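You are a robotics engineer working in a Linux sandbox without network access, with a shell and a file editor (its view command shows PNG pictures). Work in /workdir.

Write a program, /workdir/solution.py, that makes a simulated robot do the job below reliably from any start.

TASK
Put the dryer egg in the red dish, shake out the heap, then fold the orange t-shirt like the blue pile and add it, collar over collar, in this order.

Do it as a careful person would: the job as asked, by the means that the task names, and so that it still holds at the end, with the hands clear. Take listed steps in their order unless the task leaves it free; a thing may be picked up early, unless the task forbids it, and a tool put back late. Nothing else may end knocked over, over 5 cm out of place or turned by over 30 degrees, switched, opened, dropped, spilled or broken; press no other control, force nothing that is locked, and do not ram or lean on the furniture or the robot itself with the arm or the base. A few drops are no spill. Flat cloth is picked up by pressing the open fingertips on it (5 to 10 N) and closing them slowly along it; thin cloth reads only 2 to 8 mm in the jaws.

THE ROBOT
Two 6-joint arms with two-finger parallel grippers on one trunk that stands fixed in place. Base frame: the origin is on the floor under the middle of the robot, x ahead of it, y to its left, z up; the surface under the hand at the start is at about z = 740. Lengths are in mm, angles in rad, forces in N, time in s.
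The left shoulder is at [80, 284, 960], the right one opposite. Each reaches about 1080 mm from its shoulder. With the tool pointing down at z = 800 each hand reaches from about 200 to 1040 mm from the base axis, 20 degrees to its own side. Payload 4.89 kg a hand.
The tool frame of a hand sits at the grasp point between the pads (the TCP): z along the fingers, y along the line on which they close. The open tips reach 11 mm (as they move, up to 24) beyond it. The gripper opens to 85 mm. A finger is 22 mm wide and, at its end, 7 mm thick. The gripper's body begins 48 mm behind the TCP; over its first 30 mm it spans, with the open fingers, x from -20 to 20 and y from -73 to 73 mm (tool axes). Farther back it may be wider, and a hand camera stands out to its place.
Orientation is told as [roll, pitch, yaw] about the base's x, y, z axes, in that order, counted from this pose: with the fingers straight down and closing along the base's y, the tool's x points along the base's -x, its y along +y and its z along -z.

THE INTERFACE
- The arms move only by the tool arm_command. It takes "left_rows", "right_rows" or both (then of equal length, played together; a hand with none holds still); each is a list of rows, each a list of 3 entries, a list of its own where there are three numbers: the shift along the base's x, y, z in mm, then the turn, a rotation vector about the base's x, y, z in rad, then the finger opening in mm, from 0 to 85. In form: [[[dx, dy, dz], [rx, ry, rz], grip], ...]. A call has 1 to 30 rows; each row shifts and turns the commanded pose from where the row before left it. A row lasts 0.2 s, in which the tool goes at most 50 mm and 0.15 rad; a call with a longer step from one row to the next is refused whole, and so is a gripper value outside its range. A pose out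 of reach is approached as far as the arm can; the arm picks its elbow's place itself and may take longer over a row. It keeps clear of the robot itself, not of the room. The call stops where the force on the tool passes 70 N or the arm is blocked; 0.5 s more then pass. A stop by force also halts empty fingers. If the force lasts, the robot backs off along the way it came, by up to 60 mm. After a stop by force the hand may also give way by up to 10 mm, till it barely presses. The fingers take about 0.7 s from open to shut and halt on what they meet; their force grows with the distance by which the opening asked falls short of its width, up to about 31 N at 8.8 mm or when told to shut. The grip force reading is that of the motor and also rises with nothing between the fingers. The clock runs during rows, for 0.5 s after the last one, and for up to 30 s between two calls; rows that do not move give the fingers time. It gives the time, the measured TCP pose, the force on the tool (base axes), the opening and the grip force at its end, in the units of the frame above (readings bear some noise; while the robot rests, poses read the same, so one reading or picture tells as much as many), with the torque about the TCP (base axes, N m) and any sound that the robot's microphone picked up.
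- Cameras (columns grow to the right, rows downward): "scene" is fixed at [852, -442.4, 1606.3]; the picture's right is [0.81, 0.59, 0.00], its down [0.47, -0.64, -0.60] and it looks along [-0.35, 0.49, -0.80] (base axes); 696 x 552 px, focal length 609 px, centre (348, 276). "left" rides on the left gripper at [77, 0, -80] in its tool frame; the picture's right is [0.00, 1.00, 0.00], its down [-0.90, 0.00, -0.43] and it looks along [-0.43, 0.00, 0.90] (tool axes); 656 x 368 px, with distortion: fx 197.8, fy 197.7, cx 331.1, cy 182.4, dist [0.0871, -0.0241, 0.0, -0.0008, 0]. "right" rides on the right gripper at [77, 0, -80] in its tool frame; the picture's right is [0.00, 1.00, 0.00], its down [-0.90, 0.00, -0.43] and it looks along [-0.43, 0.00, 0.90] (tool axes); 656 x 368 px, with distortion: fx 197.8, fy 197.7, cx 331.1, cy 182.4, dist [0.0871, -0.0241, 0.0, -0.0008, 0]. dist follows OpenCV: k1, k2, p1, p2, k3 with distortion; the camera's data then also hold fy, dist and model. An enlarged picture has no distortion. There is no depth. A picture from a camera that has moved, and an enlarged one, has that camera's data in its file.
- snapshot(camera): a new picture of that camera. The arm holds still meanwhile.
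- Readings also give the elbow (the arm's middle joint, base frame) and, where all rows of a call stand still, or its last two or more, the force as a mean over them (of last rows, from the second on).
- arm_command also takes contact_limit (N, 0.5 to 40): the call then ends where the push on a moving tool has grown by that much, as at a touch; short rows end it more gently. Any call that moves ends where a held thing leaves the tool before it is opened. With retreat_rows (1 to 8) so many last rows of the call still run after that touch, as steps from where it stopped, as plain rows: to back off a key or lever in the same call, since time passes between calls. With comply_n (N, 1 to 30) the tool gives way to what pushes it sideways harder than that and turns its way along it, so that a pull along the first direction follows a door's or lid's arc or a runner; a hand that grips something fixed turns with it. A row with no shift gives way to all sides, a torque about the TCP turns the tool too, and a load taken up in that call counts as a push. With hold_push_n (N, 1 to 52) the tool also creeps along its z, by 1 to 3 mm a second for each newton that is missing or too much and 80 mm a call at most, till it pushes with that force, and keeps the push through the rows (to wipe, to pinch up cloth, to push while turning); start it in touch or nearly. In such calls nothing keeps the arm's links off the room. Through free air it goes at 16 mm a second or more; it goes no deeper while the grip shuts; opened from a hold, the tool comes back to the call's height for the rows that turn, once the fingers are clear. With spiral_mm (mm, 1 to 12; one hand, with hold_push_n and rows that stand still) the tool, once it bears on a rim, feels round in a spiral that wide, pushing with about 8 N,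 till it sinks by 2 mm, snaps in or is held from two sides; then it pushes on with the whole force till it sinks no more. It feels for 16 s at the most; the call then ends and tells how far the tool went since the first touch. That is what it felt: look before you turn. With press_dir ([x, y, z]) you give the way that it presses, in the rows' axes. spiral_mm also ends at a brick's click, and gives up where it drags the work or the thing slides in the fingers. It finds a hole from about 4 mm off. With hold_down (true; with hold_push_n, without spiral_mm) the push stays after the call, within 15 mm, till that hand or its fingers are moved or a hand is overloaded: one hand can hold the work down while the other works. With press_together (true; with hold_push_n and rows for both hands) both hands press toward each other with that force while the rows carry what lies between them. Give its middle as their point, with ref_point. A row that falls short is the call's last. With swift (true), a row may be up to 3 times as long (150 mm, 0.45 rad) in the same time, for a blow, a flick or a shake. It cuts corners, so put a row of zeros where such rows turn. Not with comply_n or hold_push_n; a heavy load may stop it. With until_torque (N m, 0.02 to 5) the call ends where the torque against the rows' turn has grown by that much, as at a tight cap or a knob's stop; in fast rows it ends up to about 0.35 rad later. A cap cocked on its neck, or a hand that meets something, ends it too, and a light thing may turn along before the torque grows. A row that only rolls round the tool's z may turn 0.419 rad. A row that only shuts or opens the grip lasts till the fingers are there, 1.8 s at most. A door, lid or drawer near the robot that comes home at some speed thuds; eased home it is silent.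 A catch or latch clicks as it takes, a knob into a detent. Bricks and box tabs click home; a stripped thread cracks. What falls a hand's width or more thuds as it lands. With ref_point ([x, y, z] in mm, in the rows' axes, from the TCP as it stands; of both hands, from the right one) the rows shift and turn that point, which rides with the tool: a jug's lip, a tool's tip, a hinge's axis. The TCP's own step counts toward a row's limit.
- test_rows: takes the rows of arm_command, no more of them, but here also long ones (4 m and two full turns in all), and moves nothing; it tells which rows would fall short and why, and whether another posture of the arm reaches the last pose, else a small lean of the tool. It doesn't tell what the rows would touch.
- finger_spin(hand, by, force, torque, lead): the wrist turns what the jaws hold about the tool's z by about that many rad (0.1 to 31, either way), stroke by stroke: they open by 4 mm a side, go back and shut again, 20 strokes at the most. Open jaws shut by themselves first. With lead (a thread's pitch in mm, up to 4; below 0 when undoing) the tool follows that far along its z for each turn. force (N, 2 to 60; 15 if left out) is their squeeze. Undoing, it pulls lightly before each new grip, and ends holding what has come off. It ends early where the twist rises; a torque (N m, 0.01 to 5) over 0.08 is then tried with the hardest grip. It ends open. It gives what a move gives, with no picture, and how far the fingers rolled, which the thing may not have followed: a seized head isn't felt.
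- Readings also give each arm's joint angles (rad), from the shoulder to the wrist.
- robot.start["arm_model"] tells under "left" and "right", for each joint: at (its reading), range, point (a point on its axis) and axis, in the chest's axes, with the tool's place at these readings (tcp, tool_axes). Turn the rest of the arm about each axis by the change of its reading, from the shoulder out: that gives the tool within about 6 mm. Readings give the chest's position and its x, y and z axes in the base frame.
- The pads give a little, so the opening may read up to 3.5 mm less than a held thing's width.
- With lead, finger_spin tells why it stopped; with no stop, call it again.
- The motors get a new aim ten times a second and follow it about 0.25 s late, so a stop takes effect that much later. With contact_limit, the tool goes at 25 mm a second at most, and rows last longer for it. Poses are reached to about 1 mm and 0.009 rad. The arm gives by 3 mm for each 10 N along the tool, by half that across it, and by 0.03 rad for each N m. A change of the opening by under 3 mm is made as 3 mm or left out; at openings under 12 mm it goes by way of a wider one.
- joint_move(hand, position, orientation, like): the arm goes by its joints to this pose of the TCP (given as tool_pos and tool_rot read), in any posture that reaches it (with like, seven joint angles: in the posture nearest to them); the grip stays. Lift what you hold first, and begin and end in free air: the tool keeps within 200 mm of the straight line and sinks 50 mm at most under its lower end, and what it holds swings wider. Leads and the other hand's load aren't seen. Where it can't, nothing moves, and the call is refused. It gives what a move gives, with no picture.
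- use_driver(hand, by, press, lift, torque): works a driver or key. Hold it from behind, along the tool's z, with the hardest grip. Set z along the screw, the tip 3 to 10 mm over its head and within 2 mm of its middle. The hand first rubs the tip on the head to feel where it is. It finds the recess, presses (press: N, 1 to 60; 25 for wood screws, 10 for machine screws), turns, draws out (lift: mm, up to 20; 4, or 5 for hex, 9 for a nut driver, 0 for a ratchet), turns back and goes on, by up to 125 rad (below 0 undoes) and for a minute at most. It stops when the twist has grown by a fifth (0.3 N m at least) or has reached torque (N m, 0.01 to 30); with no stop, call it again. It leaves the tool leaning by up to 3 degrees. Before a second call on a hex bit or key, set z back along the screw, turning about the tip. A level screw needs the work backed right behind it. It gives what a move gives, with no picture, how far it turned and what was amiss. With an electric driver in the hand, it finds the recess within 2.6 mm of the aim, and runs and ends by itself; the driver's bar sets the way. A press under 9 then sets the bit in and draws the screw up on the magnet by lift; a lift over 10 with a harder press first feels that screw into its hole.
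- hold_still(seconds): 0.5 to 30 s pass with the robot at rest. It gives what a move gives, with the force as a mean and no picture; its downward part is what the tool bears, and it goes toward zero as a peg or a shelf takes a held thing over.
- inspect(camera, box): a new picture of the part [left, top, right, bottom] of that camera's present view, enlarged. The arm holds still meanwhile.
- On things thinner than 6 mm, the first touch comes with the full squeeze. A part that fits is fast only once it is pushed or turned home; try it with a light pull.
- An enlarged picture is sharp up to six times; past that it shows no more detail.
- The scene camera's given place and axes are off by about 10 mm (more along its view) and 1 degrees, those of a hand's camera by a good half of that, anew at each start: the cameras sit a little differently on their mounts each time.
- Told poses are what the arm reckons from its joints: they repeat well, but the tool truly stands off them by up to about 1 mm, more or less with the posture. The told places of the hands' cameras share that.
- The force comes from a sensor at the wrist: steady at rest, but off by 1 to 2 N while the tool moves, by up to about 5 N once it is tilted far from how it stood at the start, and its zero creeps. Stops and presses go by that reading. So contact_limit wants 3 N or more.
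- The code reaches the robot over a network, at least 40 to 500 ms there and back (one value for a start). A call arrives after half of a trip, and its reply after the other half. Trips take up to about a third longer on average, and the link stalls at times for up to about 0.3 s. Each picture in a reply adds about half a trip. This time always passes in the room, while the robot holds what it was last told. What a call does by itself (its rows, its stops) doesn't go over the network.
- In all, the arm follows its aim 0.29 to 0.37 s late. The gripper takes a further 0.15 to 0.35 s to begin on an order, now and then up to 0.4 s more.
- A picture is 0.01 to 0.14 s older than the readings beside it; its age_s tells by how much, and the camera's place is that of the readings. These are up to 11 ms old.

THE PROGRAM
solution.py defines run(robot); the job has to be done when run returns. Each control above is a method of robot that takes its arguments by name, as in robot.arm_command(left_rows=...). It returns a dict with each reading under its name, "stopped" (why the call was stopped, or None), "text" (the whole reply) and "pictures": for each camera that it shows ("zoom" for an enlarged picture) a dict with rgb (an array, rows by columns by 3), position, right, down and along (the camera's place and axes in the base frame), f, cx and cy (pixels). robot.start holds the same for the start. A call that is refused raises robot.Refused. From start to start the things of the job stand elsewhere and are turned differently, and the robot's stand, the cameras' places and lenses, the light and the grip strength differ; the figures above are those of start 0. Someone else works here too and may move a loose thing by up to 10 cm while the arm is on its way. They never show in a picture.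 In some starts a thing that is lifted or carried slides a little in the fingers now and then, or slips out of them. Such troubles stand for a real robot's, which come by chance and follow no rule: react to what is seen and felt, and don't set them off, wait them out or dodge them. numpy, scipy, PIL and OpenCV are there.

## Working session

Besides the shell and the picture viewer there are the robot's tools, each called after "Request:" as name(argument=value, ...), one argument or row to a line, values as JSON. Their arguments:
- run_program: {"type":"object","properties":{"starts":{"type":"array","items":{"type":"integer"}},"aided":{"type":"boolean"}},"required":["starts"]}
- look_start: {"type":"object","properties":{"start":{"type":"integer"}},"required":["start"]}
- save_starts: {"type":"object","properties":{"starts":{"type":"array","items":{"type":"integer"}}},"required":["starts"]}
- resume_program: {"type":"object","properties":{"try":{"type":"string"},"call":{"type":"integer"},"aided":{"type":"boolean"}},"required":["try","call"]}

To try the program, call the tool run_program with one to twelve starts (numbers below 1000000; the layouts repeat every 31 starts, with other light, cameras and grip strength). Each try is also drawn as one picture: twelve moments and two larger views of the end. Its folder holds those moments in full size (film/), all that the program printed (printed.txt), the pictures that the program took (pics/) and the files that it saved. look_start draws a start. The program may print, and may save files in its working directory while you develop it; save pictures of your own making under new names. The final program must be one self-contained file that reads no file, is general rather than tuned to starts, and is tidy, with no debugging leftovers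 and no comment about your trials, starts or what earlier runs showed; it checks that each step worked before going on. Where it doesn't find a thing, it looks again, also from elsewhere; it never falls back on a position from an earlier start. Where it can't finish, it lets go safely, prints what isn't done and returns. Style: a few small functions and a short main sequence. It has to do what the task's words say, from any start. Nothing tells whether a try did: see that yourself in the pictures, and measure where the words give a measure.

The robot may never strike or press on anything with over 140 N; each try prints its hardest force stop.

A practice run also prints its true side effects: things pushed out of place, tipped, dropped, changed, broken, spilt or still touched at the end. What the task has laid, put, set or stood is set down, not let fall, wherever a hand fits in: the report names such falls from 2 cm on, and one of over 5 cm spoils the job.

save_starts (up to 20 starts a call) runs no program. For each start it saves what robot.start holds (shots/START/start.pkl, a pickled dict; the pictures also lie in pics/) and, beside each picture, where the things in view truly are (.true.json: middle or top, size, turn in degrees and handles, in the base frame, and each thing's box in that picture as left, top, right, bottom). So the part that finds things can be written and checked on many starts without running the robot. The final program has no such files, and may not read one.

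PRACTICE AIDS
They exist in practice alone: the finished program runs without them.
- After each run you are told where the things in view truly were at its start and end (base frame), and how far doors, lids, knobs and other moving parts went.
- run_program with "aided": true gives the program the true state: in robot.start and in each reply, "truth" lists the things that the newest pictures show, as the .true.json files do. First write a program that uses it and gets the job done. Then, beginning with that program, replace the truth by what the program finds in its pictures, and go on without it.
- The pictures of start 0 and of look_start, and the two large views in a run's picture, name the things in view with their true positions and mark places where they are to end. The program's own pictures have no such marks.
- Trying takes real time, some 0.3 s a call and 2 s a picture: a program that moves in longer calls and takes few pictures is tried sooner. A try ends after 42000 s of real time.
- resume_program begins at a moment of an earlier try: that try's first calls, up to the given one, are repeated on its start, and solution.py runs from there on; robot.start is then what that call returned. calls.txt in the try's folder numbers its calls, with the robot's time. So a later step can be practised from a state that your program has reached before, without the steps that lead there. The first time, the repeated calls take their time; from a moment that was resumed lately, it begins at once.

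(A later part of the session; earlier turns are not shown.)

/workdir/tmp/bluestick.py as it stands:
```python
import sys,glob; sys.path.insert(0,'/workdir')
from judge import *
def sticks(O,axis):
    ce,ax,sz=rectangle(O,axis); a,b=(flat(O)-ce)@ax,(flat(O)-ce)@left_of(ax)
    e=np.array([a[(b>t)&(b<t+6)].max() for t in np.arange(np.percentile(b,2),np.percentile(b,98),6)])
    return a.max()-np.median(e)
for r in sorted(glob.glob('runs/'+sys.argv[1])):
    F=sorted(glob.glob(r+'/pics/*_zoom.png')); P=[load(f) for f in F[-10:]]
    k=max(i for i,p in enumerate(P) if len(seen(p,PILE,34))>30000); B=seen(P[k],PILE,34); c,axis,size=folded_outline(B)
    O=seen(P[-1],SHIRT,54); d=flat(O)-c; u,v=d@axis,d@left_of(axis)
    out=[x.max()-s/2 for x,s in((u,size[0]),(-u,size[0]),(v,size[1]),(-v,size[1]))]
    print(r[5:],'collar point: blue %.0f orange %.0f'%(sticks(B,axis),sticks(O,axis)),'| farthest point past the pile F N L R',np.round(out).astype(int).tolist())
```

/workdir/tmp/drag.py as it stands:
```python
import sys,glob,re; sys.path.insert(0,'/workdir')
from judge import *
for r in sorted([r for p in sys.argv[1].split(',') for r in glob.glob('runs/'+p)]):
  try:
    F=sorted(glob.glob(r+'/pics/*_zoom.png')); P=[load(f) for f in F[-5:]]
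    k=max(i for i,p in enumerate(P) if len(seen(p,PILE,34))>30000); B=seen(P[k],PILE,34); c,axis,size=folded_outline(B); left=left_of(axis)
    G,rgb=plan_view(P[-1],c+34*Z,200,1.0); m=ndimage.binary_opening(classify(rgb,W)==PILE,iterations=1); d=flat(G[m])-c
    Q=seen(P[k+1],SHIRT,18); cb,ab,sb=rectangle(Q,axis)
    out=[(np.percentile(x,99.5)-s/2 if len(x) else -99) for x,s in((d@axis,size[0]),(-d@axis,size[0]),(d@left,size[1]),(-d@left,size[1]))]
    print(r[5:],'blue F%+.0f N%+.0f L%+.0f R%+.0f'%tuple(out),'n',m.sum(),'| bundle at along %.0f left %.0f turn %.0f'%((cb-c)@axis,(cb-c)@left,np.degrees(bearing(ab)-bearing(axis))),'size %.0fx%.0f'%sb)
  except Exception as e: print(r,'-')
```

View /workdir/tmp/v.png

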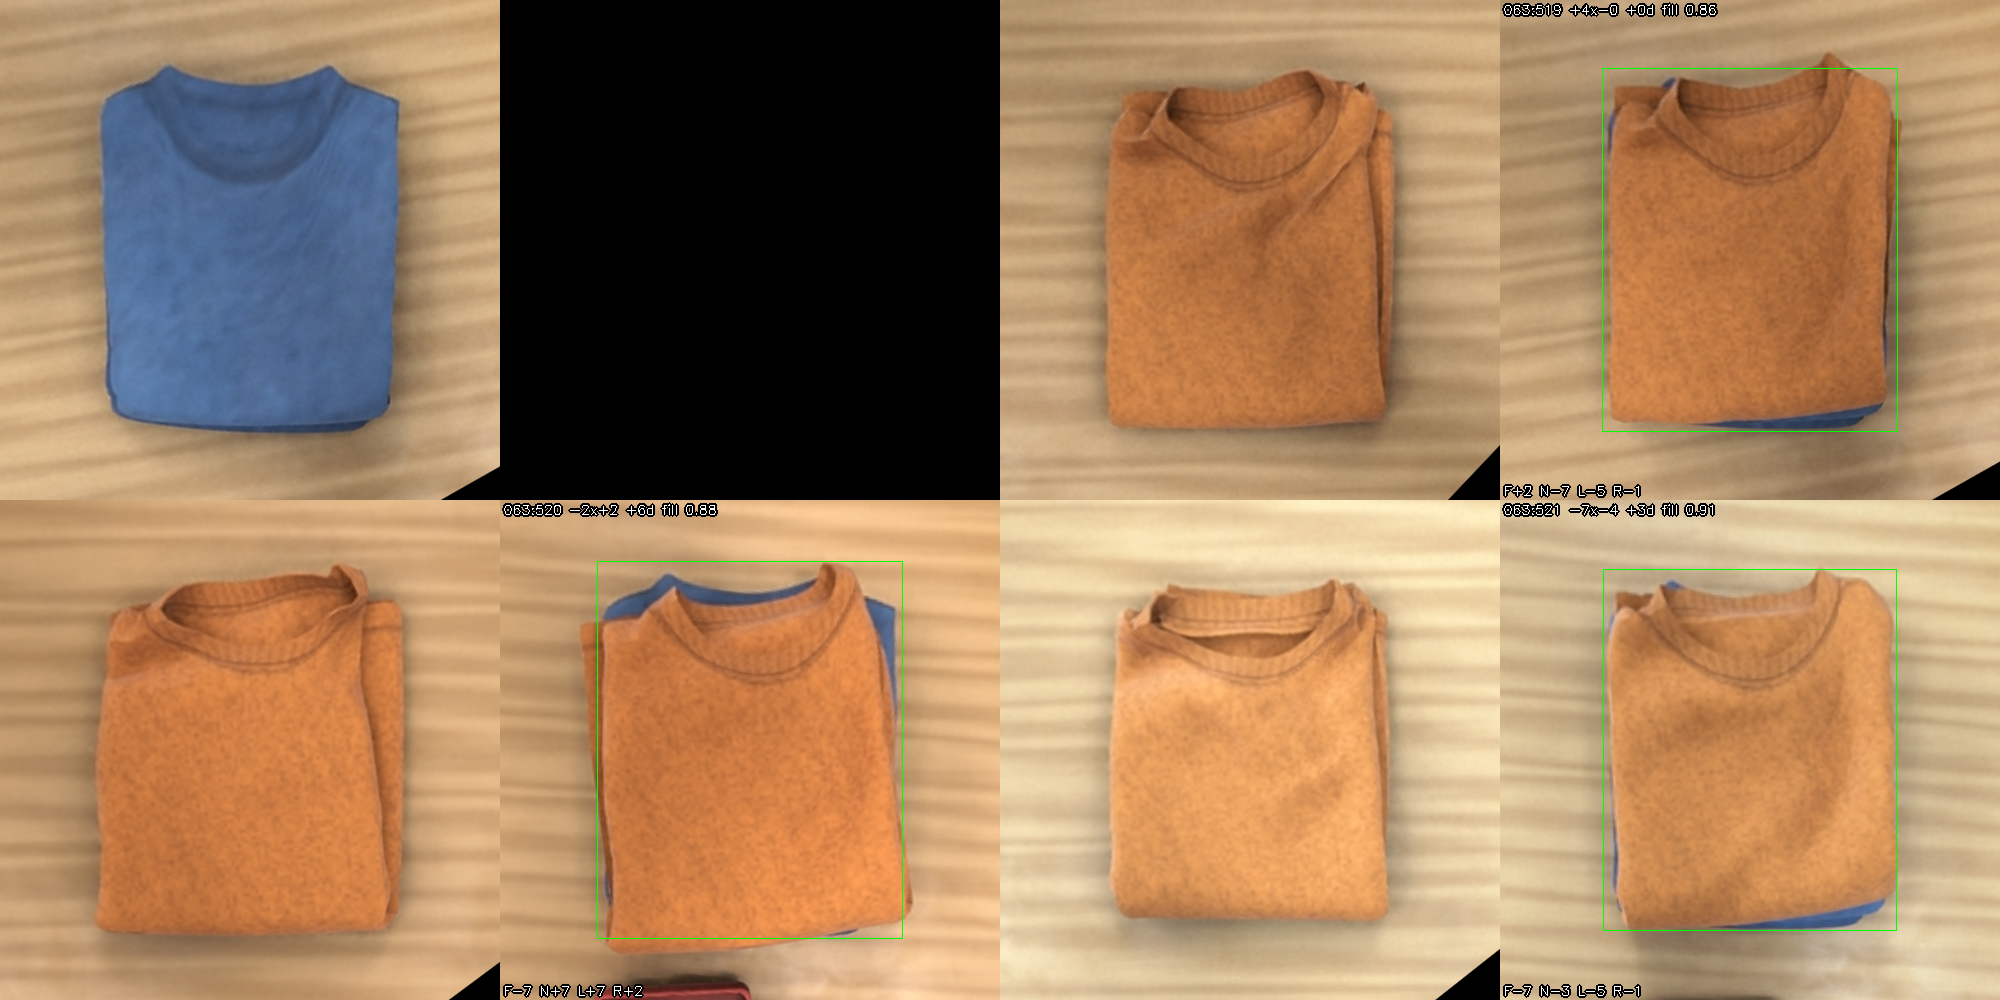

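Request:
run_program(
  starts=[524,525,526,527,528,529,530,531,532,533,534,535],
)

```text
start 524: the program ran to its end; ended at 270 s after 140 calls; force stops 0; side effects: none; picture: runs/064_start524/film.png
truly, at the start (base frame, mm): dryer egg middle [415.0, -158.0, 761.0], turned 169.0 degrees; egg dish top [420.0, -324.0, 745.0], turned -92.0 degrees; orange t-shirt middle [657.0, 320.0, 771.0], its own corners (two of the hem, then the upper outer ends) [[630.0, 299.0, 748.0], [657.0, 300.0, 741.0], [739.0, 255.0, 741.0], [602.0, 407.0, 742.0]], the middle of its top edge [694.0, 349.0, 742.0], 21% lying open; folded blue t-shirt middle [665.0, -289.0, 771.0], turned -78.0 degrees; folded blue t-shirt middle [664.0, -280.0, 750.0], turned -81.0 degrees; red dish middle [420.0, -324.0, 755.0], turned -92.0 degrees
truly, at the end (base frame, mm): dryer egg middle [420.0, -322.0, 766.0], turned 121.0 degrees; egg dish top [420.0, -324.0, 745.0], turned -92.0 degrees; orange t-shirt middle [651.0, -295.0, 796.0], its own corners (two of the hem, then the upper outer ends) [[741.0, -242.0, 791.0], [738.0, -296.0, 791.0], [650.0, -268.0, 792.0], [669.0, -319.0, 796.0]], the middle of its top edge [751.0, -278.0, 785.0], 25% lying open; red dish middle [420.0, -324.0, 755.0], turned -92.0 degrees

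start 525: the program ran to its end; ended at 265 s after 139 calls; force stops 0; side effects: none; picture: runs/064_start525/film.png
truly, at the start (base frame, mm): dryer egg middle [529.0, -158.0, 761.0], turned -180.0 degrees; egg dish top [520.0, -380.0, 745.0], turned -92.0 degrees; orange t-shirt middle [734.0, 335.0, 771.0], its own corners (two of the hem, then the upper outer ends) [[710.0, 311.0, 748.0], [736.0, 316.0, 741.0], [823.0, 279.0, 741.0], [669.0, 415.0, 742.0]], the middle of its top edge [768.0, 368.0, 742.0], 21% lying open; folded blue t-shirt middle [759.0, -339.0, 771.0], turned -102.0 degrees; red dish middle [520.0, -380.0, 755.0], turned -92.0 degrees; folded blue t-shirt middle [757.0, -339.0, 750.0], turned -105.0 degrees
truly, at the end (base frame, mm): dryer egg middle [514.0, -376.0, 766.0], turned -148.0 degrees; egg dish top [520.0, -380.0, 745.0], turned -92.0 degrees; orange t-shirt middle [747.0, -340.0, 797.0], its own corners (two of the hem, then the upper outer ends) [[859.0, -326.0, 789.0], [832.0, -367.0, 794.0], [800.0, -286.0, 791.0], [739.0, -385.0, 794.0]], the middle of its top edge [846.0, -368.0, 784.0], 25% lying open; red dish middle [520.0, -380.0, 755.0], turned -92.0 degrees

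start 526: the program ran to its end; ended at 304 s after 147 calls; force stops 0; side effects: none; picture: runs/064_start526/film.png
truly, at the start (base frame, mm): dryer egg middle [562.0, -223.0, 761.0], turned 135.0 degrees; egg dish top [587.0, -420.0, 745.0], turned -96.0 degrees; orange t-shirt middle [807.0, 209.0, 770.0], its own corners (two of the hem, then the upper outer ends) [[773.0, 204.0, 748.0], [797.0, 193.0, 741.0], [846.0, 113.0, 741.0], [801.0, 312.0, 742.0]], the middle of its top edge [853.0, 217.0, 742.0], 21% lying open; red dish middle [587.0, -420.0, 755.0], turned -96.0 degrees; folded blue t-shirt middle [806.0, -416.0, 771.0], turned -77.0 degrees; folded blue t-shirt middle [805.0, -407.0, 750.0], turned -79.0 degrees
truly, at the end (base frame, mm): dryer egg middle [597.0, -424.0, 766.0], turned 125.0 degrees; egg dish top [589.0, -421.0, 745.0], turned -96.0 degrees; orange t-shirt middle [789.0, -419.0, 797.0], its own corners (two of the hem, then the upper outer ends) [[888.0, -377.0, 793.0], [876.0, -406.0, 796.0], [792.0, -359.0, 791.0], [798.0, -456.0, 794.0]], the middle of its top edge [888.0, -399.0, 795.0], 23% lying open; red dish middle [589.0, -421.0, 755.0], turned -96.0 degrees

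start 527: the program ran to its end; ended at 277 s after 142 calls; force stops 0; side effects: none; picture: runs/064_start527/film.png
truly, at the start (base frame, mm): dryer egg middle [572.0, -144.0, 761.0], turned 155.0 degrees; egg dish top [585.0, -289.0, 745.0], turned -80.0 degrees; orange t-shirt middle [723.0, 395.0, 771.0], its own corners (two of the hem, then the upper outer ends) [[697.0, 374.0, 748.0], [723.0, 375.0, 741.0], [805.0, 330.0, 741.0], [667.0, 481.0, 742.0]], the middle of its top edge [760.0, 424.0, 742.0], 21% lying open; red dish middle [585.0, -289.0, 755.0], turned -80.0 degrees; folded blue t-shirt middle [796.0, -290.0, 771.0], turned -88.0 degrees; folded blue t-shirt middle [794.0, -286.0, 750.0], turned -90.0 degrees
truly, at the end (base frame, mm): dryer egg middle [585.0, -285.0, 766.0], turned 133.0 degrees; egg dish top [585.0, -289.0, 745.0], turned -80.0 degrees; orange t-shirt middle [785.0, -292.0, 796.0], its own corners (two of the hem, then the upper outer ends) [[869.0, -270.0, 798.0], [870.0, -301.0, 795.0], [801.0, -239.0, 790.0], [811.0, -333.0, 796.0]], the middle of its top edge [887.0, -297.0, 783.0], 25% lying open

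start 528: the program ran to its end; ended at 273 s after 140 calls; force stops 0; side effects: none; picture: runs/064_start528/film.png
truly, at the start (base frame, mm): dryer egg middle [747.0, -166.0, 761.0], turned -124.0 degrees; egg dish top [890.0, -288.0, 745.0], turned -38.0 degrees; orange t-shirt middle [533.0, 276.0, 771.0], its own corners (two of the hem, then the upper outer ends) [[523.0, 244.0, 748.0], [544.0, 260.0, 741.0], [637.0, 271.0, 741.0], [437.0, 315.0, 742.0]], the middle of its top edge [545.0, 321.0, 742.0], 22% lying open
truly, at the end (base frame, mm): dryer egg middle [890.0, -285.0, 766.0], turned -93.0 degrees; egg dish top [890.0, -288.0, 745.0], turned -38.0 degrees; orange t-shirt middle [1058.0, -153.0, 796.0], its own corners (two of the hem, then the upper outer ends) [[1112.0, -74.0, 791.0], [1144.0, -121.0, 791.0], [1028.0, -106.0, 790.0], [1068.0, -161.0, 793.0]], the middle of its top edge [1154.0, -117.0, 788.0], 24% lying open

start 529: the program ran to its end; ended at 263 s after 142 calls; force stops 0; side effects: none; picture: runs/064_start529/film.png
truly, at the start (base frame, mm): dryer egg middle [475.0, -165.0, 761.0], turned 154.0 degrees; egg dish top [445.0, -354.0, 745.0], turned -97.0 degrees; orange t-shirt middle [584.0, 329.0, 770.0], its own corners (two of the hem, then the upper outer ends) [[551.0, 329.0, 748.0], [572.0, 314.0, 741.0], [610.0, 228.0, 741.0], [593.0, 432.0, 742.0]], the middle of its top edge [631.0, 330.0, 742.0], 21% lying open; folded blue t-shirt middle [666.0, -384.0, 771.0], turned -81.0 degrees; folded blue t-shirt middle [665.0, -375.0, 750.0], turned -83.0 degrees; red dish middle [445.0, -354.0, 755.0], turned -97.0 degrees
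truly, at the end (base frame, mm): dryer egg middle [444.0, -352.0, 766.0], turned 114.0 degrees; egg dish top [445.0, -354.0, 745.0], turned -97.0 degrees; orange t-shirt middle [653.0, -381.0, 796.0], its own corners (two of the hem, then the upper outer ends) [[739.0, -338.0, 791.0], [737.0, -383.0, 790.0], [638.0, -322.0, 790.0], [670.0, -414.0, 794.0]], the middle of its top edge [760.0, -385.0, 783.0], 25% lying open; red dish middle [445.0, -354.0, 755.0], turned -97.0 degrees

start 530: the program ran to its end; ended at 264 s after 143 calls; force stops 0; side effects: none; picture: runs/064_start530/film.png
truly, at the start (base frame, mm): dryer egg middle [341.0, -550.0, 761.0], turned 143.0 degrees; egg dish top [319.0, -754.0, 745.0], turned -91.0 degrees; orange t-shirt middle [510.0, -157.0, 771.0], its own corners (two of the hem, then the upper outer ends) [[482.0, -175.0, 748.0], [508.0, -176.0, 741.0], [586.0, -228.0, 741.0], [462.0, -66.0, 742.0]], the middle of its top edge [549.0, -131.0, 742.0], 21% lying open; folded blue t-shirt middle [551.0, -780.0, 771.0], turned -92.0 degrees; folded blue t-shirt middle [549.0, -779.0, 750.0], turned -95.0 degrees; red dish middle [319.0, -754.0, 755.0], turned -91.0 degrees
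truly, at the end (base frame, mm): dryer egg middle [322.0, -753.0, 766.0], turned 122.0 degrees; egg dish top [319.0, -754.0, 745.0], turned -91.0 degrees; orange t-shirt middle [533.0, -778.0, 796.0], its own corners (two of the hem, then the upper outer ends) [[636.0, -755.0, 791.0], [622.0, -797.0, 789.0], [538.0, -728.0, 790.0], [546.0, -807.0, 796.0]], the middle of its top edge [637.0, -770.0, 791.0], 24% lying open; red dish middle [319.0, -754.0, 755.0], turned -91.0 degrees; folded blue t-shirt middle [551.0, -780.0, 771.0], turned -92.0 degrees; folded blue t-shirt middle [549.0, -779.0, 750.0], turned -95.0 degrees

start 531: the program ran to its end; ended at 328 s after 164 calls; force stops 0; side effects: none; picture: runs/064_start531/film.png
truly, at the start (base frame, mm): dryer egg middle [304.0, -554.0, 761.0], turned 175.0 degrees; egg dish top [281.0, -708.0, 745.0], turned -93.0 degrees; orange t-shirt middle [483.0, -93.0, 770.0], its own corners (two of the hem, then the upper outer ends) [[451.0, -105.0, 748.0], [477.0, -112.0, 741.0], [542.0, -179.0, 741.0], [454.0, 6.0, 742.0]], the middle of its top edge [526.0, -76.0, 742.0], 22% lying open; red dish middle [281.0, -708.0, 755.0], turned -93.0 degrees
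truly, at the end (base frame, mm): dryer egg middle [287.0, -710.0, 766.0], turned -141.0 degrees; egg dish top [281.0, -708.0, 745.0], turned -93.0 degrees; orange t-shirt middle [509.0, -721.0, 796.0], its own corners (two of the hem, then the upper outer ends) [[612.0, -723.0, 791.0], [592.0, -766.0, 791.0], [513.0, -666.0, 790.0], [508.0, -743.0, 795.0]], the middle of its top edge [600.0, -772.0, 791.0], 25% lying open; red dish middle [281.0, -708.0, 755.0], turned -93.0 degrees; folded blue t-shirt middle [521.0, -727.0, 771.0], turned -109.0 degrees; folded blue t-shirt middle [519.0, -721.0, 750.0], turned -112.0 degrees
spread: out of reach

start 532: the program ran to its end; ended at 308 s after 142 calls; force stops 0; side effects: none; picture: runs/064_start532/film.png
truly, at the start (base frame, mm): dryer egg middle [609.0, -81.0, 761.0], turned 166.0 degrees; egg dish top [583.0, -245.0, 745.0], turned -79.0 degrees; orange t-shirt middle [683.0, 394.0, 771.0], its own corners (two of the hem, then the upper outer ends) [[654.0, 378.0, 748.0], [680.0, 375.0, 741.0], [755.0, 319.0, 741.0], [640.0, 489.0, 742.0]], the middle of its top edge [724.0, 418.0, 742.0], 21% lying open; red dish middle [583.0, -245.0, 755.0], turned -79.0 degrees; folded blue t-shirt middle [797.0, -241.0, 771.0], turned -90.0 degrees; folded blue t-shirt middle [795.0, -239.0, 750.0], turned -92.0 degrees
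truly, at the end (base frame, mm): dryer egg middle [585.0, -243.0, 766.0], turned 139.0 degrees; egg dish top [583.0, -245.0, 745.0], turned -79.0 degrees; orange t-shirt middle [782.0, -238.0, 795.0], its own corners (two of the hem, then the upper outer ends) [[881.0, -208.0, 791.0], [867.0, -247.0, 791.0], [810.0, -172.0, 791.0], [792.0, -268.0, 794.0]], the middle of its top edge [885.0, -246.0, 784.0], 24% lying open

start 533: the program ran to its end; ended at 282 s after 142 calls; force stops 0; side effects: none; picture: runs/064_start533/film.png
truly, at the start (base frame, mm): dryer egg middle [611.0, -150.0, 761.0], turned -177.0 degrees; egg dish top [585.0, -338.0, 745.0], turned -80.0 degrees; orange t-shirt middle [802.0, 353.0, 770.0], its own corners (two of the hem, then the upper outer ends) [[768.0, 348.0, 748.0], [792.0, 336.0, 741.0], [842.0, 257.0, 741.0], [794.0, 456.0, 742.0]], the middle of its top edge [848.0, 361.0, 742.0], 21% lying open; red dish middle [585.0, -338.0, 755.0], turned -80.0 degrees; folded blue t-shirt middle [819.0, -314.0, 771.0], turned -101.0 degrees; folded blue t-shirt middle [818.0, -314.0, 750.0], turned -103.0 degrees
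truly, at the end (base frame, mm): dryer egg middle [577.0, -337.0, 766.0], turned -137.0 degrees; egg dish top [585.0, -338.0, 745.0], turned -80.0 degrees; orange t-shirt middle [812.0, -312.0, 796.0], its own corners (two of the hem, then the upper outer ends) [[917.0, -316.0, 796.0], [891.0, -337.0, 799.0], [869.0, -271.0, 791.0], [817.0, -362.0, 794.0]], the middle of its top edge [911.0, -336.0, 793.0], 25% lying open

start 534: the program ran to its end; ended at 288 s after 144 calls; force stops 0; side effects: none; picture: runs/064_start534/film.png
truly, at the start (base frame, mm): dryer egg middle [480.0, 7.0, 761.0], turned 177.0 degrees; egg dish top [435.0, -191.0, 745.0], turned -89.0 degrees; orange t-shirt middle [646.0, 492.0, 770.0], its own corners (two of the hem, then the upper outer ends) [[613.0, 484.0, 748.0], [638.0, 475.0, 741.0], [696.0, 401.0, 741.0], [628.0, 594.0, 742.0]], the middle of its top edge [691.0, 505.0, 742.0], 21% lying open; folded blue t-shirt middle [644.0, -194.0, 771.0], turned -90.0 degrees; folded blue t-shirt middle [642.0, -192.0, 750.0], turned -93.0 degrees; red dish middle [435.0, -191.0, 755.0], turned -89.0 degrees
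truly, at the end (base frame, mm): dryer egg middle [437.0, -187.0, 766.0], turned -143.0 degrees; egg dish top [435.0, -191.0, 745.0], turned -89.0 degrees; orange t-shirt middle [630.0, -191.0, 795.0], its own corners (two of the hem, then the upper outer ends) [[733.0, -139.0, 792.0], [717.0, -182.0, 797.0], [681.0, -107.0, 790.0], [638.0, -227.0, 794.0]], the middle of its top edge [732.0, -195.0, 791.0], 23% lying open

start 535: the program ran to its end; ended at 305 s after 144 calls; force stops 0; side effects: none; picture: runs/064_start535/film.png
truly, at the start (base frame, mm): dryer egg middle [589.0, -144.0, 761.0], turned -167.0 degrees; egg dish top [600.0, -318.0, 745.0], turned -91.0 degrees; orange t-shirt middle [712.0, 365.0, 771.0], its own corners (two of the hem, then the upper outer ends) [[682.0, 350.0, 748.0], [708.0, 347.0, 741.0], [781.0, 287.0, 741.0], [673.0, 461.0, 742.0]], the middle of its top edge [753.0, 388.0, 742.0], 22% lying open; red dish middle [600.0, -318.0, 755.0], turned -91.0 degrees
truly, at the end (base frame, mm): dryer egg middle [595.0, -316.0, 766.0], turned -149.0 degrees; egg dish top [600.0, -318.0, 745.0], turned -91.0 degrees; orange t-shirt middle [816.0, -294.0, 796.0], its own corners (two of the hem, then the upper outer ends) [[925.0, -299.0, 791.0], [895.0, -329.0, 791.0], [834.0, -270.0, 790.0], [815.0, -322.0, 794.0]], the middle of its top edge [913.0, -325.0, 789.0], 24% lying open
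```

```bash
cd /workdir && python judge.py '064_*' 300 6 b; python tmp/drag.py '064_*'; python tmp/bluestick.py '064_*'
```

```text
064_start524 pile 225x182 -4x+5 +0d fill 0.89 F-10 N+1 L-2 R+4 stick [12, 6, 1, 2] 
064_start525 pile 215x175 -6x-2 -3d fill 0.90 F-5 N-9 L-6 R+2 stick [9, 4, 3, 2] 
064_start526 pile 224x181 -11x-4 +0d fill 0.91 F-9 N-6 L-7 R-0 stick [9, 2, 2, 1] 
064_start527 pile 216x175 -5x+5 -3d fill 0.90 F-8 N-6 L-1 R+5 stick [7, 6, 2, 1] 
064_start528 pile 228x182 -20x+6 -3d fill 0.85 F-19 N-10 L+0 R+4 stick [14, 5, 1, 2] 
064_start529 pile 219x178 -3x+3 -1d fill 0.89 F-6 N-6 L+6 R-6 stick [12, 3, 5, 1] 
064_start530 pile 219x178 -8x-2 +4d fill 0.92 F-15 N+4 L+2 R+1 stick [8, 2, 3, 2] 
064_start531 pile 217x176 -9x+3 +0d fill 0.90 F-7 N-9 L+0 R-1 stick [12, 2, 3, 2] spread: out of reach
064_start532 pile 224x181 -8x-7 -2d fill 0.93 F-12 N-2 L+1 R-8 stick [8, 2, 1, 2] 
064_start533 pile 218x178 -4x+5 -6d fill 0.88 F-3 N-14 L+2 R+8 stick [9, 8, 1, 2] 
064_start534 pile 222x180 -5x-5 +1d fill 0.91 F-10 N-2 L+3 R-10 stick [12, 1, 2, 1] 
064_start535 pile 223x182 -0x+2 -3d fill 0.87 F-1 N-12 L-2 R+3 stick [16, 2, 1, 8] 
064_start524 blue F-1 N+0 L-118 R-21 n 292 | bundle at along 97 left 349 turn -9 size 225x182
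064_start525 blue F-210 N+0 L-79 R-26 n 290 | bundle at along -124 left 340 turn 11 size 209x170
064_start526 blue F-1 N-0 L-86 R-10 n 398 | bundle at along 29 left 452 turn -20 size 211x187
064_start527 blue F-210 N-0 L-87 R-23 n 280 | bundle at along -58 left 364 turn -2 size 212x173
064_start528 blue F-1 N-1 L-4 R-26 n 1324 | bundle at along -141 left 662 turn 9 size 218x184
064_start529 blue F-211 N+0 L-95 R-20 n 283 | bundle at along 110 left 379 turn -16 size 218x176
064_start530 blue F-1 N-14 L-1 R-112 n 379 | bundle at along 60 left 689 turn 2 size 211x178
064_start531 blue F-0 N-0 L-35 R-10 n 517 | bundle at along -175 left 668 turn 18 size 209x175
064_start532 blue F-124 N-84 L-176 R-3 n 47 | bundle at along -65 left 333 turn 2 size 217x175
064_start533 blue F-199 N+0 L-33 R-7 n 1399 | bundle at along -154 left 324 turn 16 size 223x180
064_start534 blue F-20 N-1 L-141 R-0 n 301 | bundle at along 7 left 356 turn -8 size 215x172
064_start535 blue F-205 N+0 L-56 R-6 n 998 | bundle at along -208 left 322 turn 24 size 230x172
064_start524 collar point: blue 8 orange 12 | farthest point past the pile F N L R [-7, 4, 0, 5]
064_start525 collar point: blue 8 orange 9 | farthest point past the pile F N L R [1, -8, -4, 6]
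064_start526 collar point: blue 9 orange 10 | farthest point past the pile F N L R [-6, -5, -5, 1]
064_start527 collar point: blue 9 orange 8 | farthest point past the pile F N L R [-2, -4, 0, 8]
064_start528 collar point: blue 9 orange 14 | farthest point past the pile F N L R [-12, -8, 4, 6]
064_start529 collar point: blue 9 orange 12 | farthest point past the pile F N L R [-1, -4, 10, -4]
064_start530 collar point: blue 9 orange 9 | farthest point past the pile F N L R [-9, 7, 3, 5]
064_start531 collar point: blue 9 orange 13 | farthest point past the pile F N L R [-2, -7, 2, 0]
064_start532 collar point: blue 9 orange 8 | farthest point past the pile F N L R [-7, -1, 2, -6]
064_start533 collar point: blue 9 orange 10 | farthest point past the pile F N L R [5, -13, 4, 12]
064_start534 collar point: blue 9 orange 12 | farthest point past the pile F N L R [-3, -1, 4, -7]
064_start535 collar point: blue 9 orange 16 | farthest point past the pile F N L R [6, -10, 0, 6]
```

View /workdir/tmp/v.png

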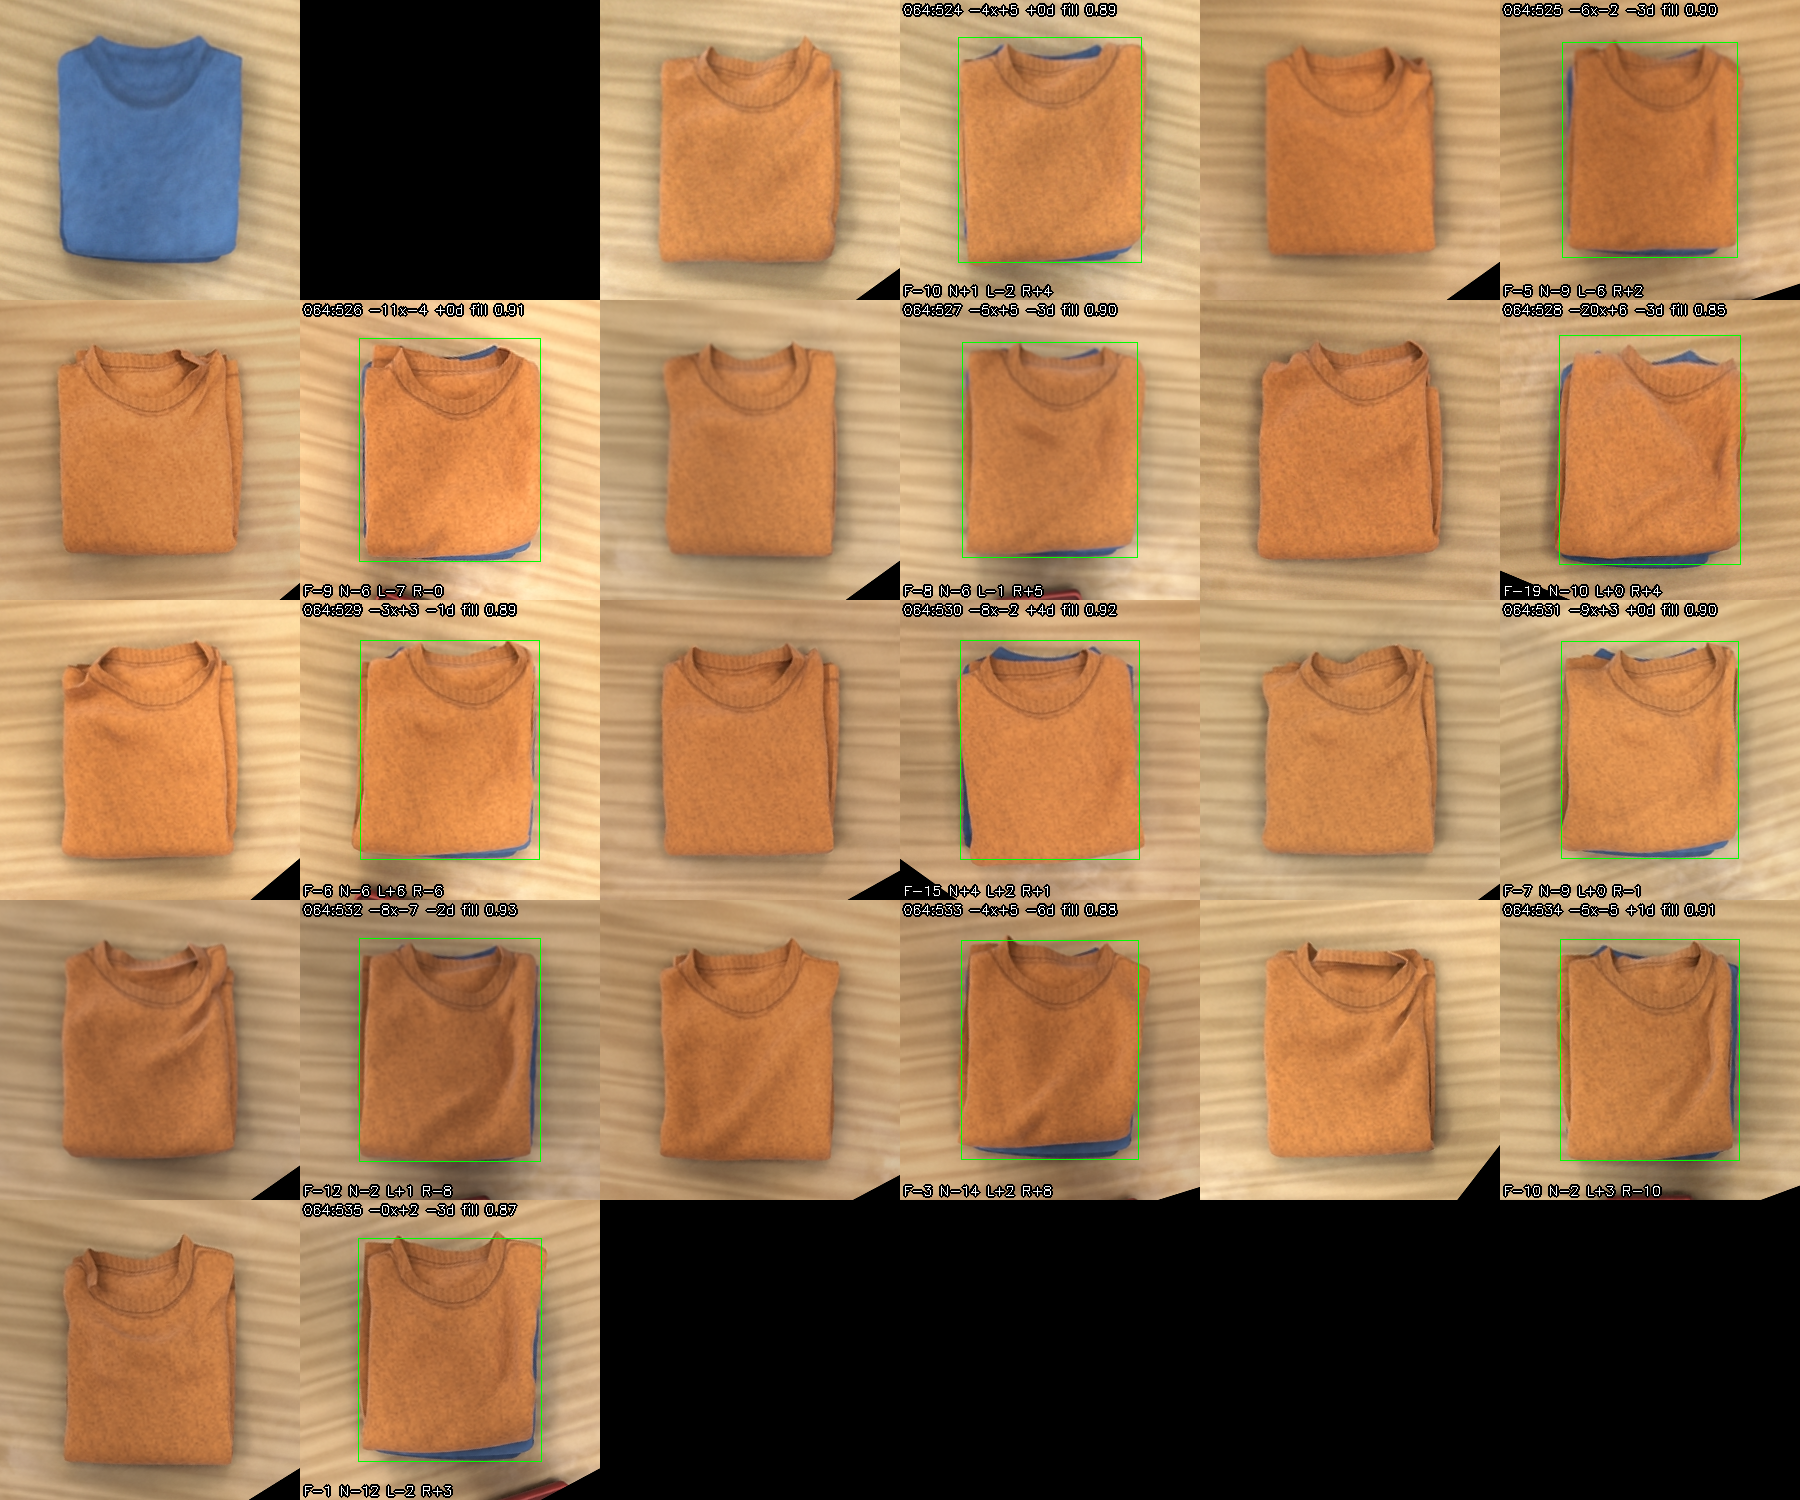

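```bash
cd /workdir && python judge.py '064_start528' 700 2 b; cp tmp/v.png tmp/v528.png; ls runs/064_start528/pics | tail -12; tail -32 runs/064_start528/calls.txt | cut -c1-220
```

```text
064_start528 pile 228x182 -20x+6 -3d fill 0.85 F-19 N-10 L+0 R+4 stick [14, 5, 1, 2] 
141_zoom.json
141_zoom.png
149_right.json
149_right.png
156_zoom.json
156_zoom.png
158_zoom.json
158_zoom.png
160_zoom.json
160_zoom.png
169_zoom.json
169_zoom.png
109 208.1 s arm_command
110 209.3 s arm_command
111 213.4 s arm_command
112 213.6 s inspect
113 215.1 s arm_command
114 215.3 s inspect
115 218.7 s arm_command
116 220.1 s arm_command
117 221.3 s arm_command
118 223.6 s arm_command
119 225.6 s arm_command
120 228.2 s arm_command
121 228.3 s snapshot
122 231.0 s arm_command
123 232.6 s arm_command
124 234.2 s arm_command
125 235.4 s arm_command
126 239.0 s arm_command
127 239.2 s inspect
128 243.0 s arm_command
129 243.2 s inspect
130 247.1 s arm_command
131 247.3 s inspect
132 249.7 s arm_command
133 251.4 s arm_command
134 255.2 s arm_command
135 262.0 s arm_command
136 263.5 s arm_command
137 264.7 s arm_command
138 268.0 s arm_command
139 268.2 s inspect
140 272.6 s arm_command
```

View /workdir/tmp/v528.png

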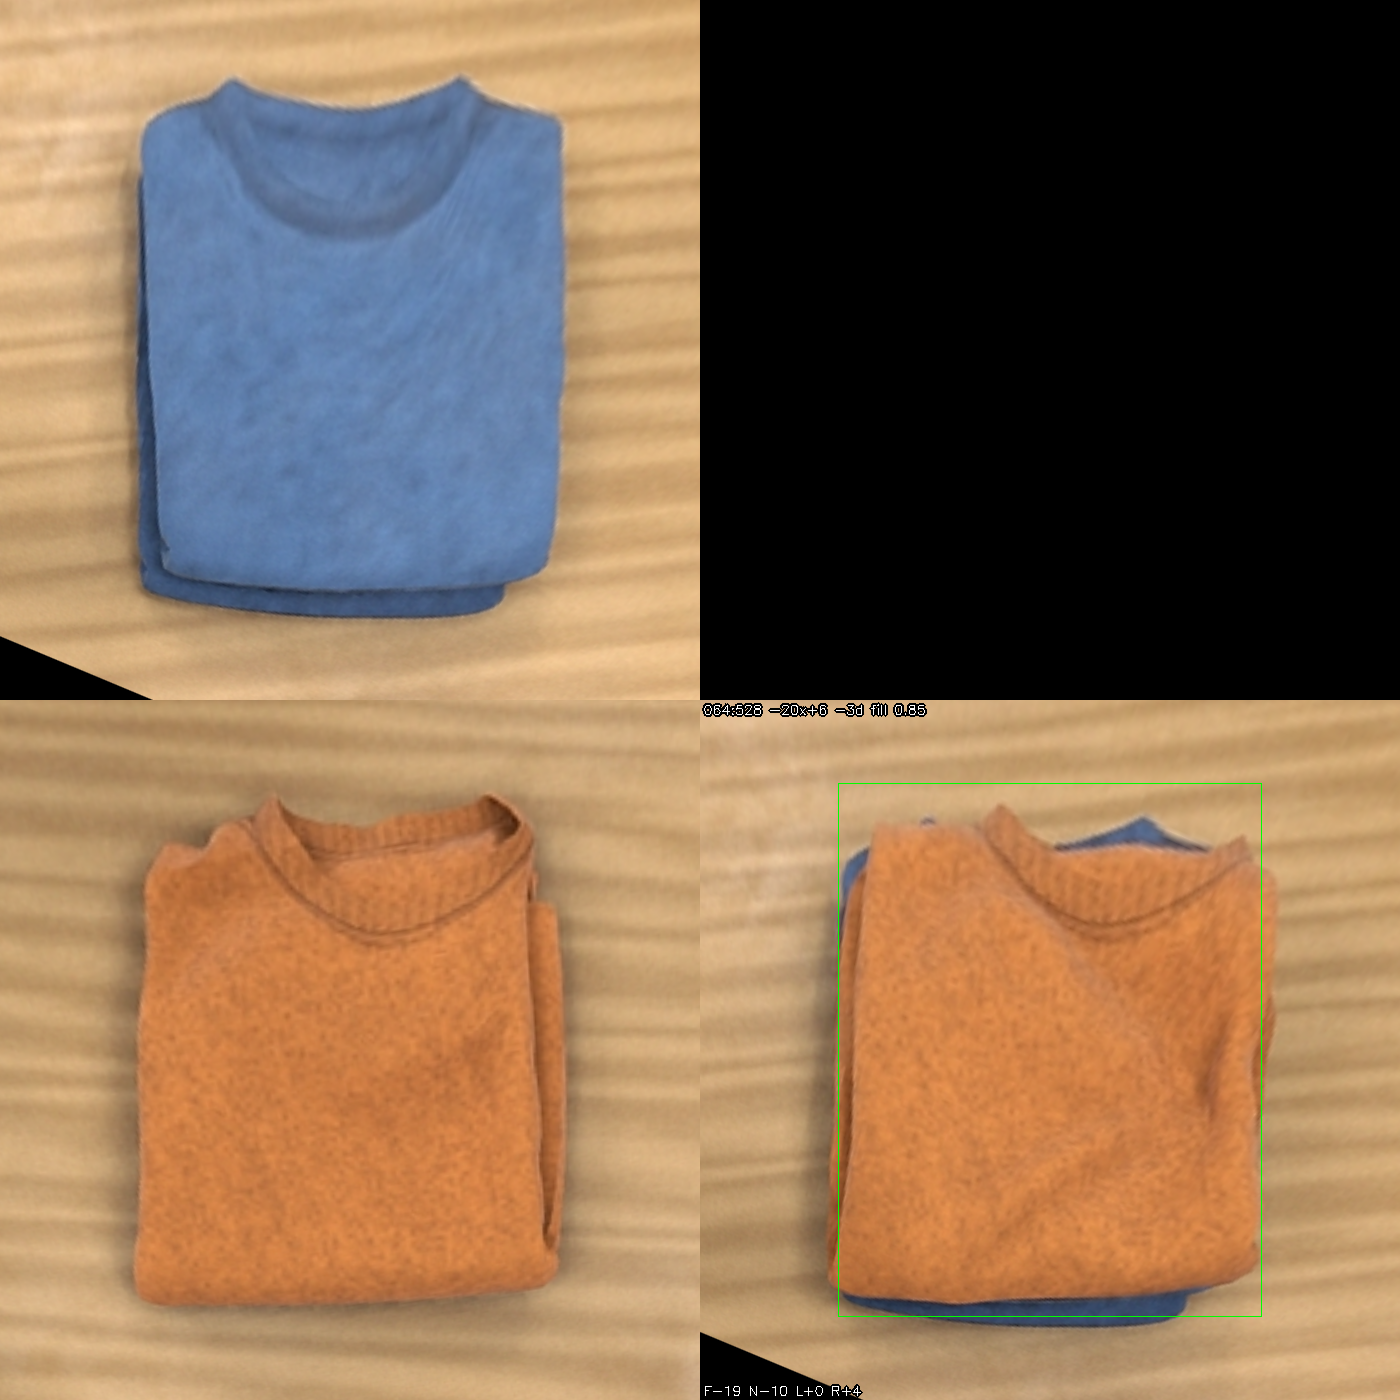

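View /workdir/runs/064_start528/film.png

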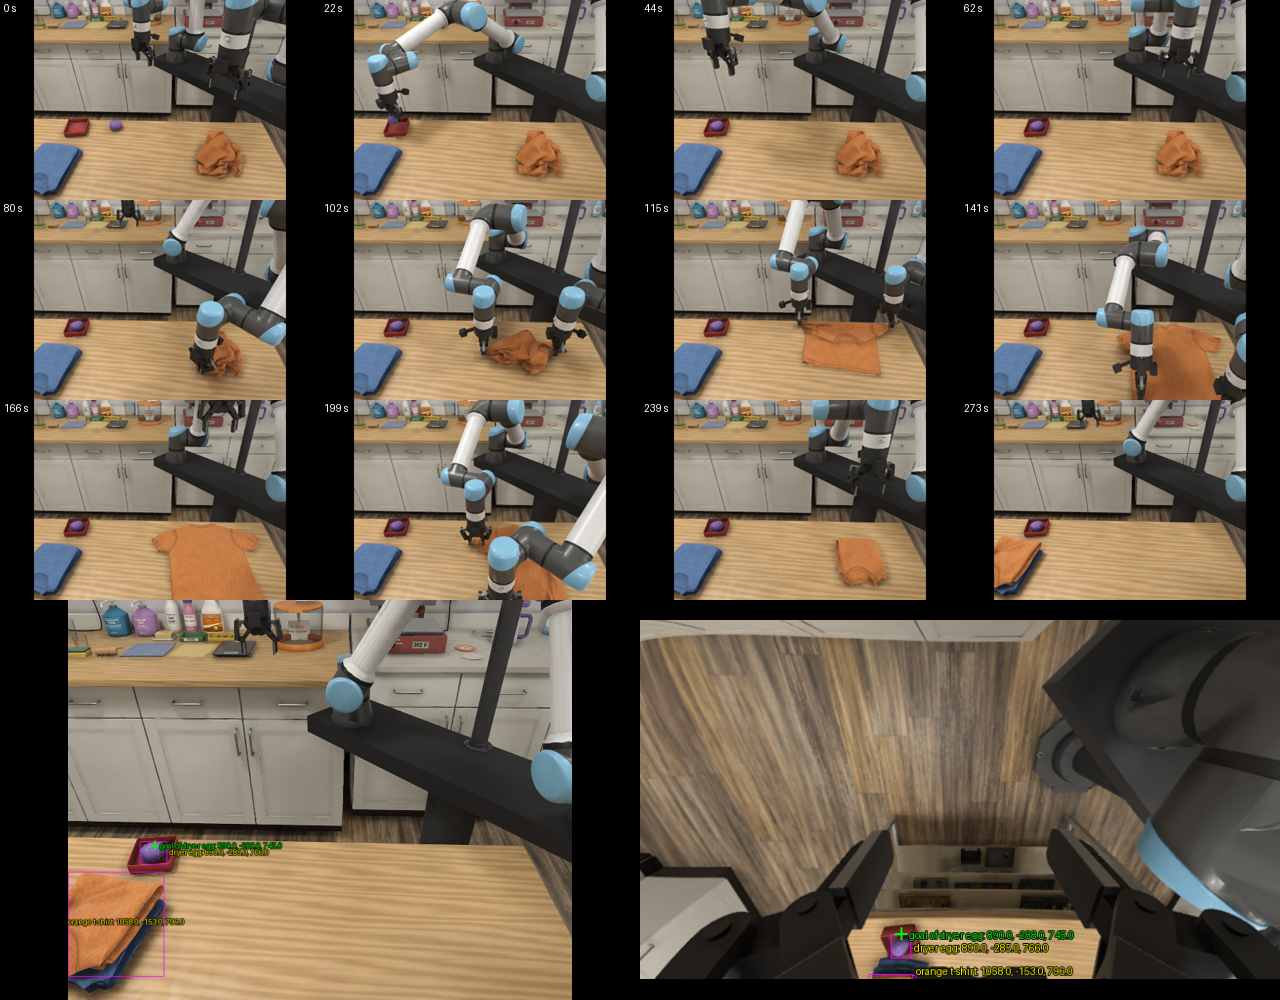

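```bash
cd /workdir && wc solution.py && grep -n '^def \|^class \|^    def ' solution.py
```

```text
  883  5777 43385 solution.py
36:class Trouble(Exception):
42:def unit(v):
46:def flat(v):
50:def heading(angle):
54:def bearing(v):
58:def left_of(v):
62:def nearest_turn(angle, period, near):
68:def pose(tip, yaw=0.0, roll=0.0, lean=0.0, grip=0.0):
76:def tool(p):
82:def shortening(opening):
87:def arm(hand, p):
108:def gap(a, b):
112:def easiest(choices):
116:    def strain(combination):
126:def tilted(hand, p, level):
135:def within_reach(step, level=False):
139:def halfway(hand, a, b, early):
151:def project(picture, points):
164:def colours(picture, points):
170:def plan_view(picture, centre, half, step):
177:def remounted(picture, error):
184:def tint(rgb):
189:def table_tint(rgb, roughly, leeways):
199:def classify(rgb, wood):
207:def surfaces(rgb, wood):
216:def largest(mask):
225:def rectangle(points, roughly):
232:def folded_outline(points):
240:def edge(points, through, outward, band=10):
248:def outermost(points, direction):
252:def corners(points, end, splay=1.0):
257:def guide_line(points, end, depth, sides=(1, -1)):
267:def longest(points, roughly):
275:def loose_end(points, outward, depth, toward):
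285:def fit_table(points, votes):
287:    def loss(x):
301:class Cell:
304:    def __init__(self, robot):
316:    def take_measured_poses(self, hands):
323:    def go(self, *steps, pace=49, **options):
349:    def reach(self, *steps, **options):
355:    def move(self, *steps, **options):
359:    def travel(self, step):
375:    def shifted(self, hand, shift=0 * Z, grip=None):
380:    def parked(self, hand):
383:    def park(self):
386:    def yaw_across(self, hand, line):
390:    def spot(self, depth, height=0):
394:    def abreast(self, depth, height, span):
399:    def picture(self, reply):
403:    def photograph(self, target, distance, yaw=None, lean=0.0):
417:    def find(self, kind, height, distance):
435:    def press_down(self, step, force=6):
446:    def pinch(self, grips, opening):
463:    def holds(self, hands, thickness=1):
466:    def check_hold(self, hands):
470:    def let_go(self, hands, opening=45, sweep=0 * Z, brush=0):
482:    def back_off(self):
490:    def persist(self, step, tries=3):
504:def survey(cell):
524:def calibrate(cell):
539:    def misfit(x):
546:def near_edge(cell, near, ahead):
557:def choose_work_area(cell):
564:    def stretch(origin):
576:def set_egg_down(cell, place, yaw):
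586:def egg_is_in_dish(cell):
591:def put_egg_in_dish(cell):
615:def draw_out(cell, distance=165):
633:def shake_out(cell, cloth, stroke=45):
652:def pull_flat(cell, lift):
666:def open_outline(cell):
677:def smooth_shoulders(cell, sleeve=100, opening=76):
696:def spread(cell):
714:def fold(cell, edges, crease, outward, arc, opening, inset, tilt, drop, slide=0, brush=0, drift=lambda: 0 * Z):
742:def fold_side(cell, side, crease, axis):
746:    def strain(edges):
762:def fold_left_side(cell):
768:def fold_right_side(cell):
775:def hem_drift(cell, expected, axis):
784:def fold_in_half(cell):
808:def scoop(cell, point, inward, bite, angles):
822:def draw_onto(cell, centre, axis, at=98, bite=40, slant=0.45, swerve=0.15, skew=0.06):
853:def add_to_pile(cell):
862:def check_pile(cell):
877:def run(robot):
```

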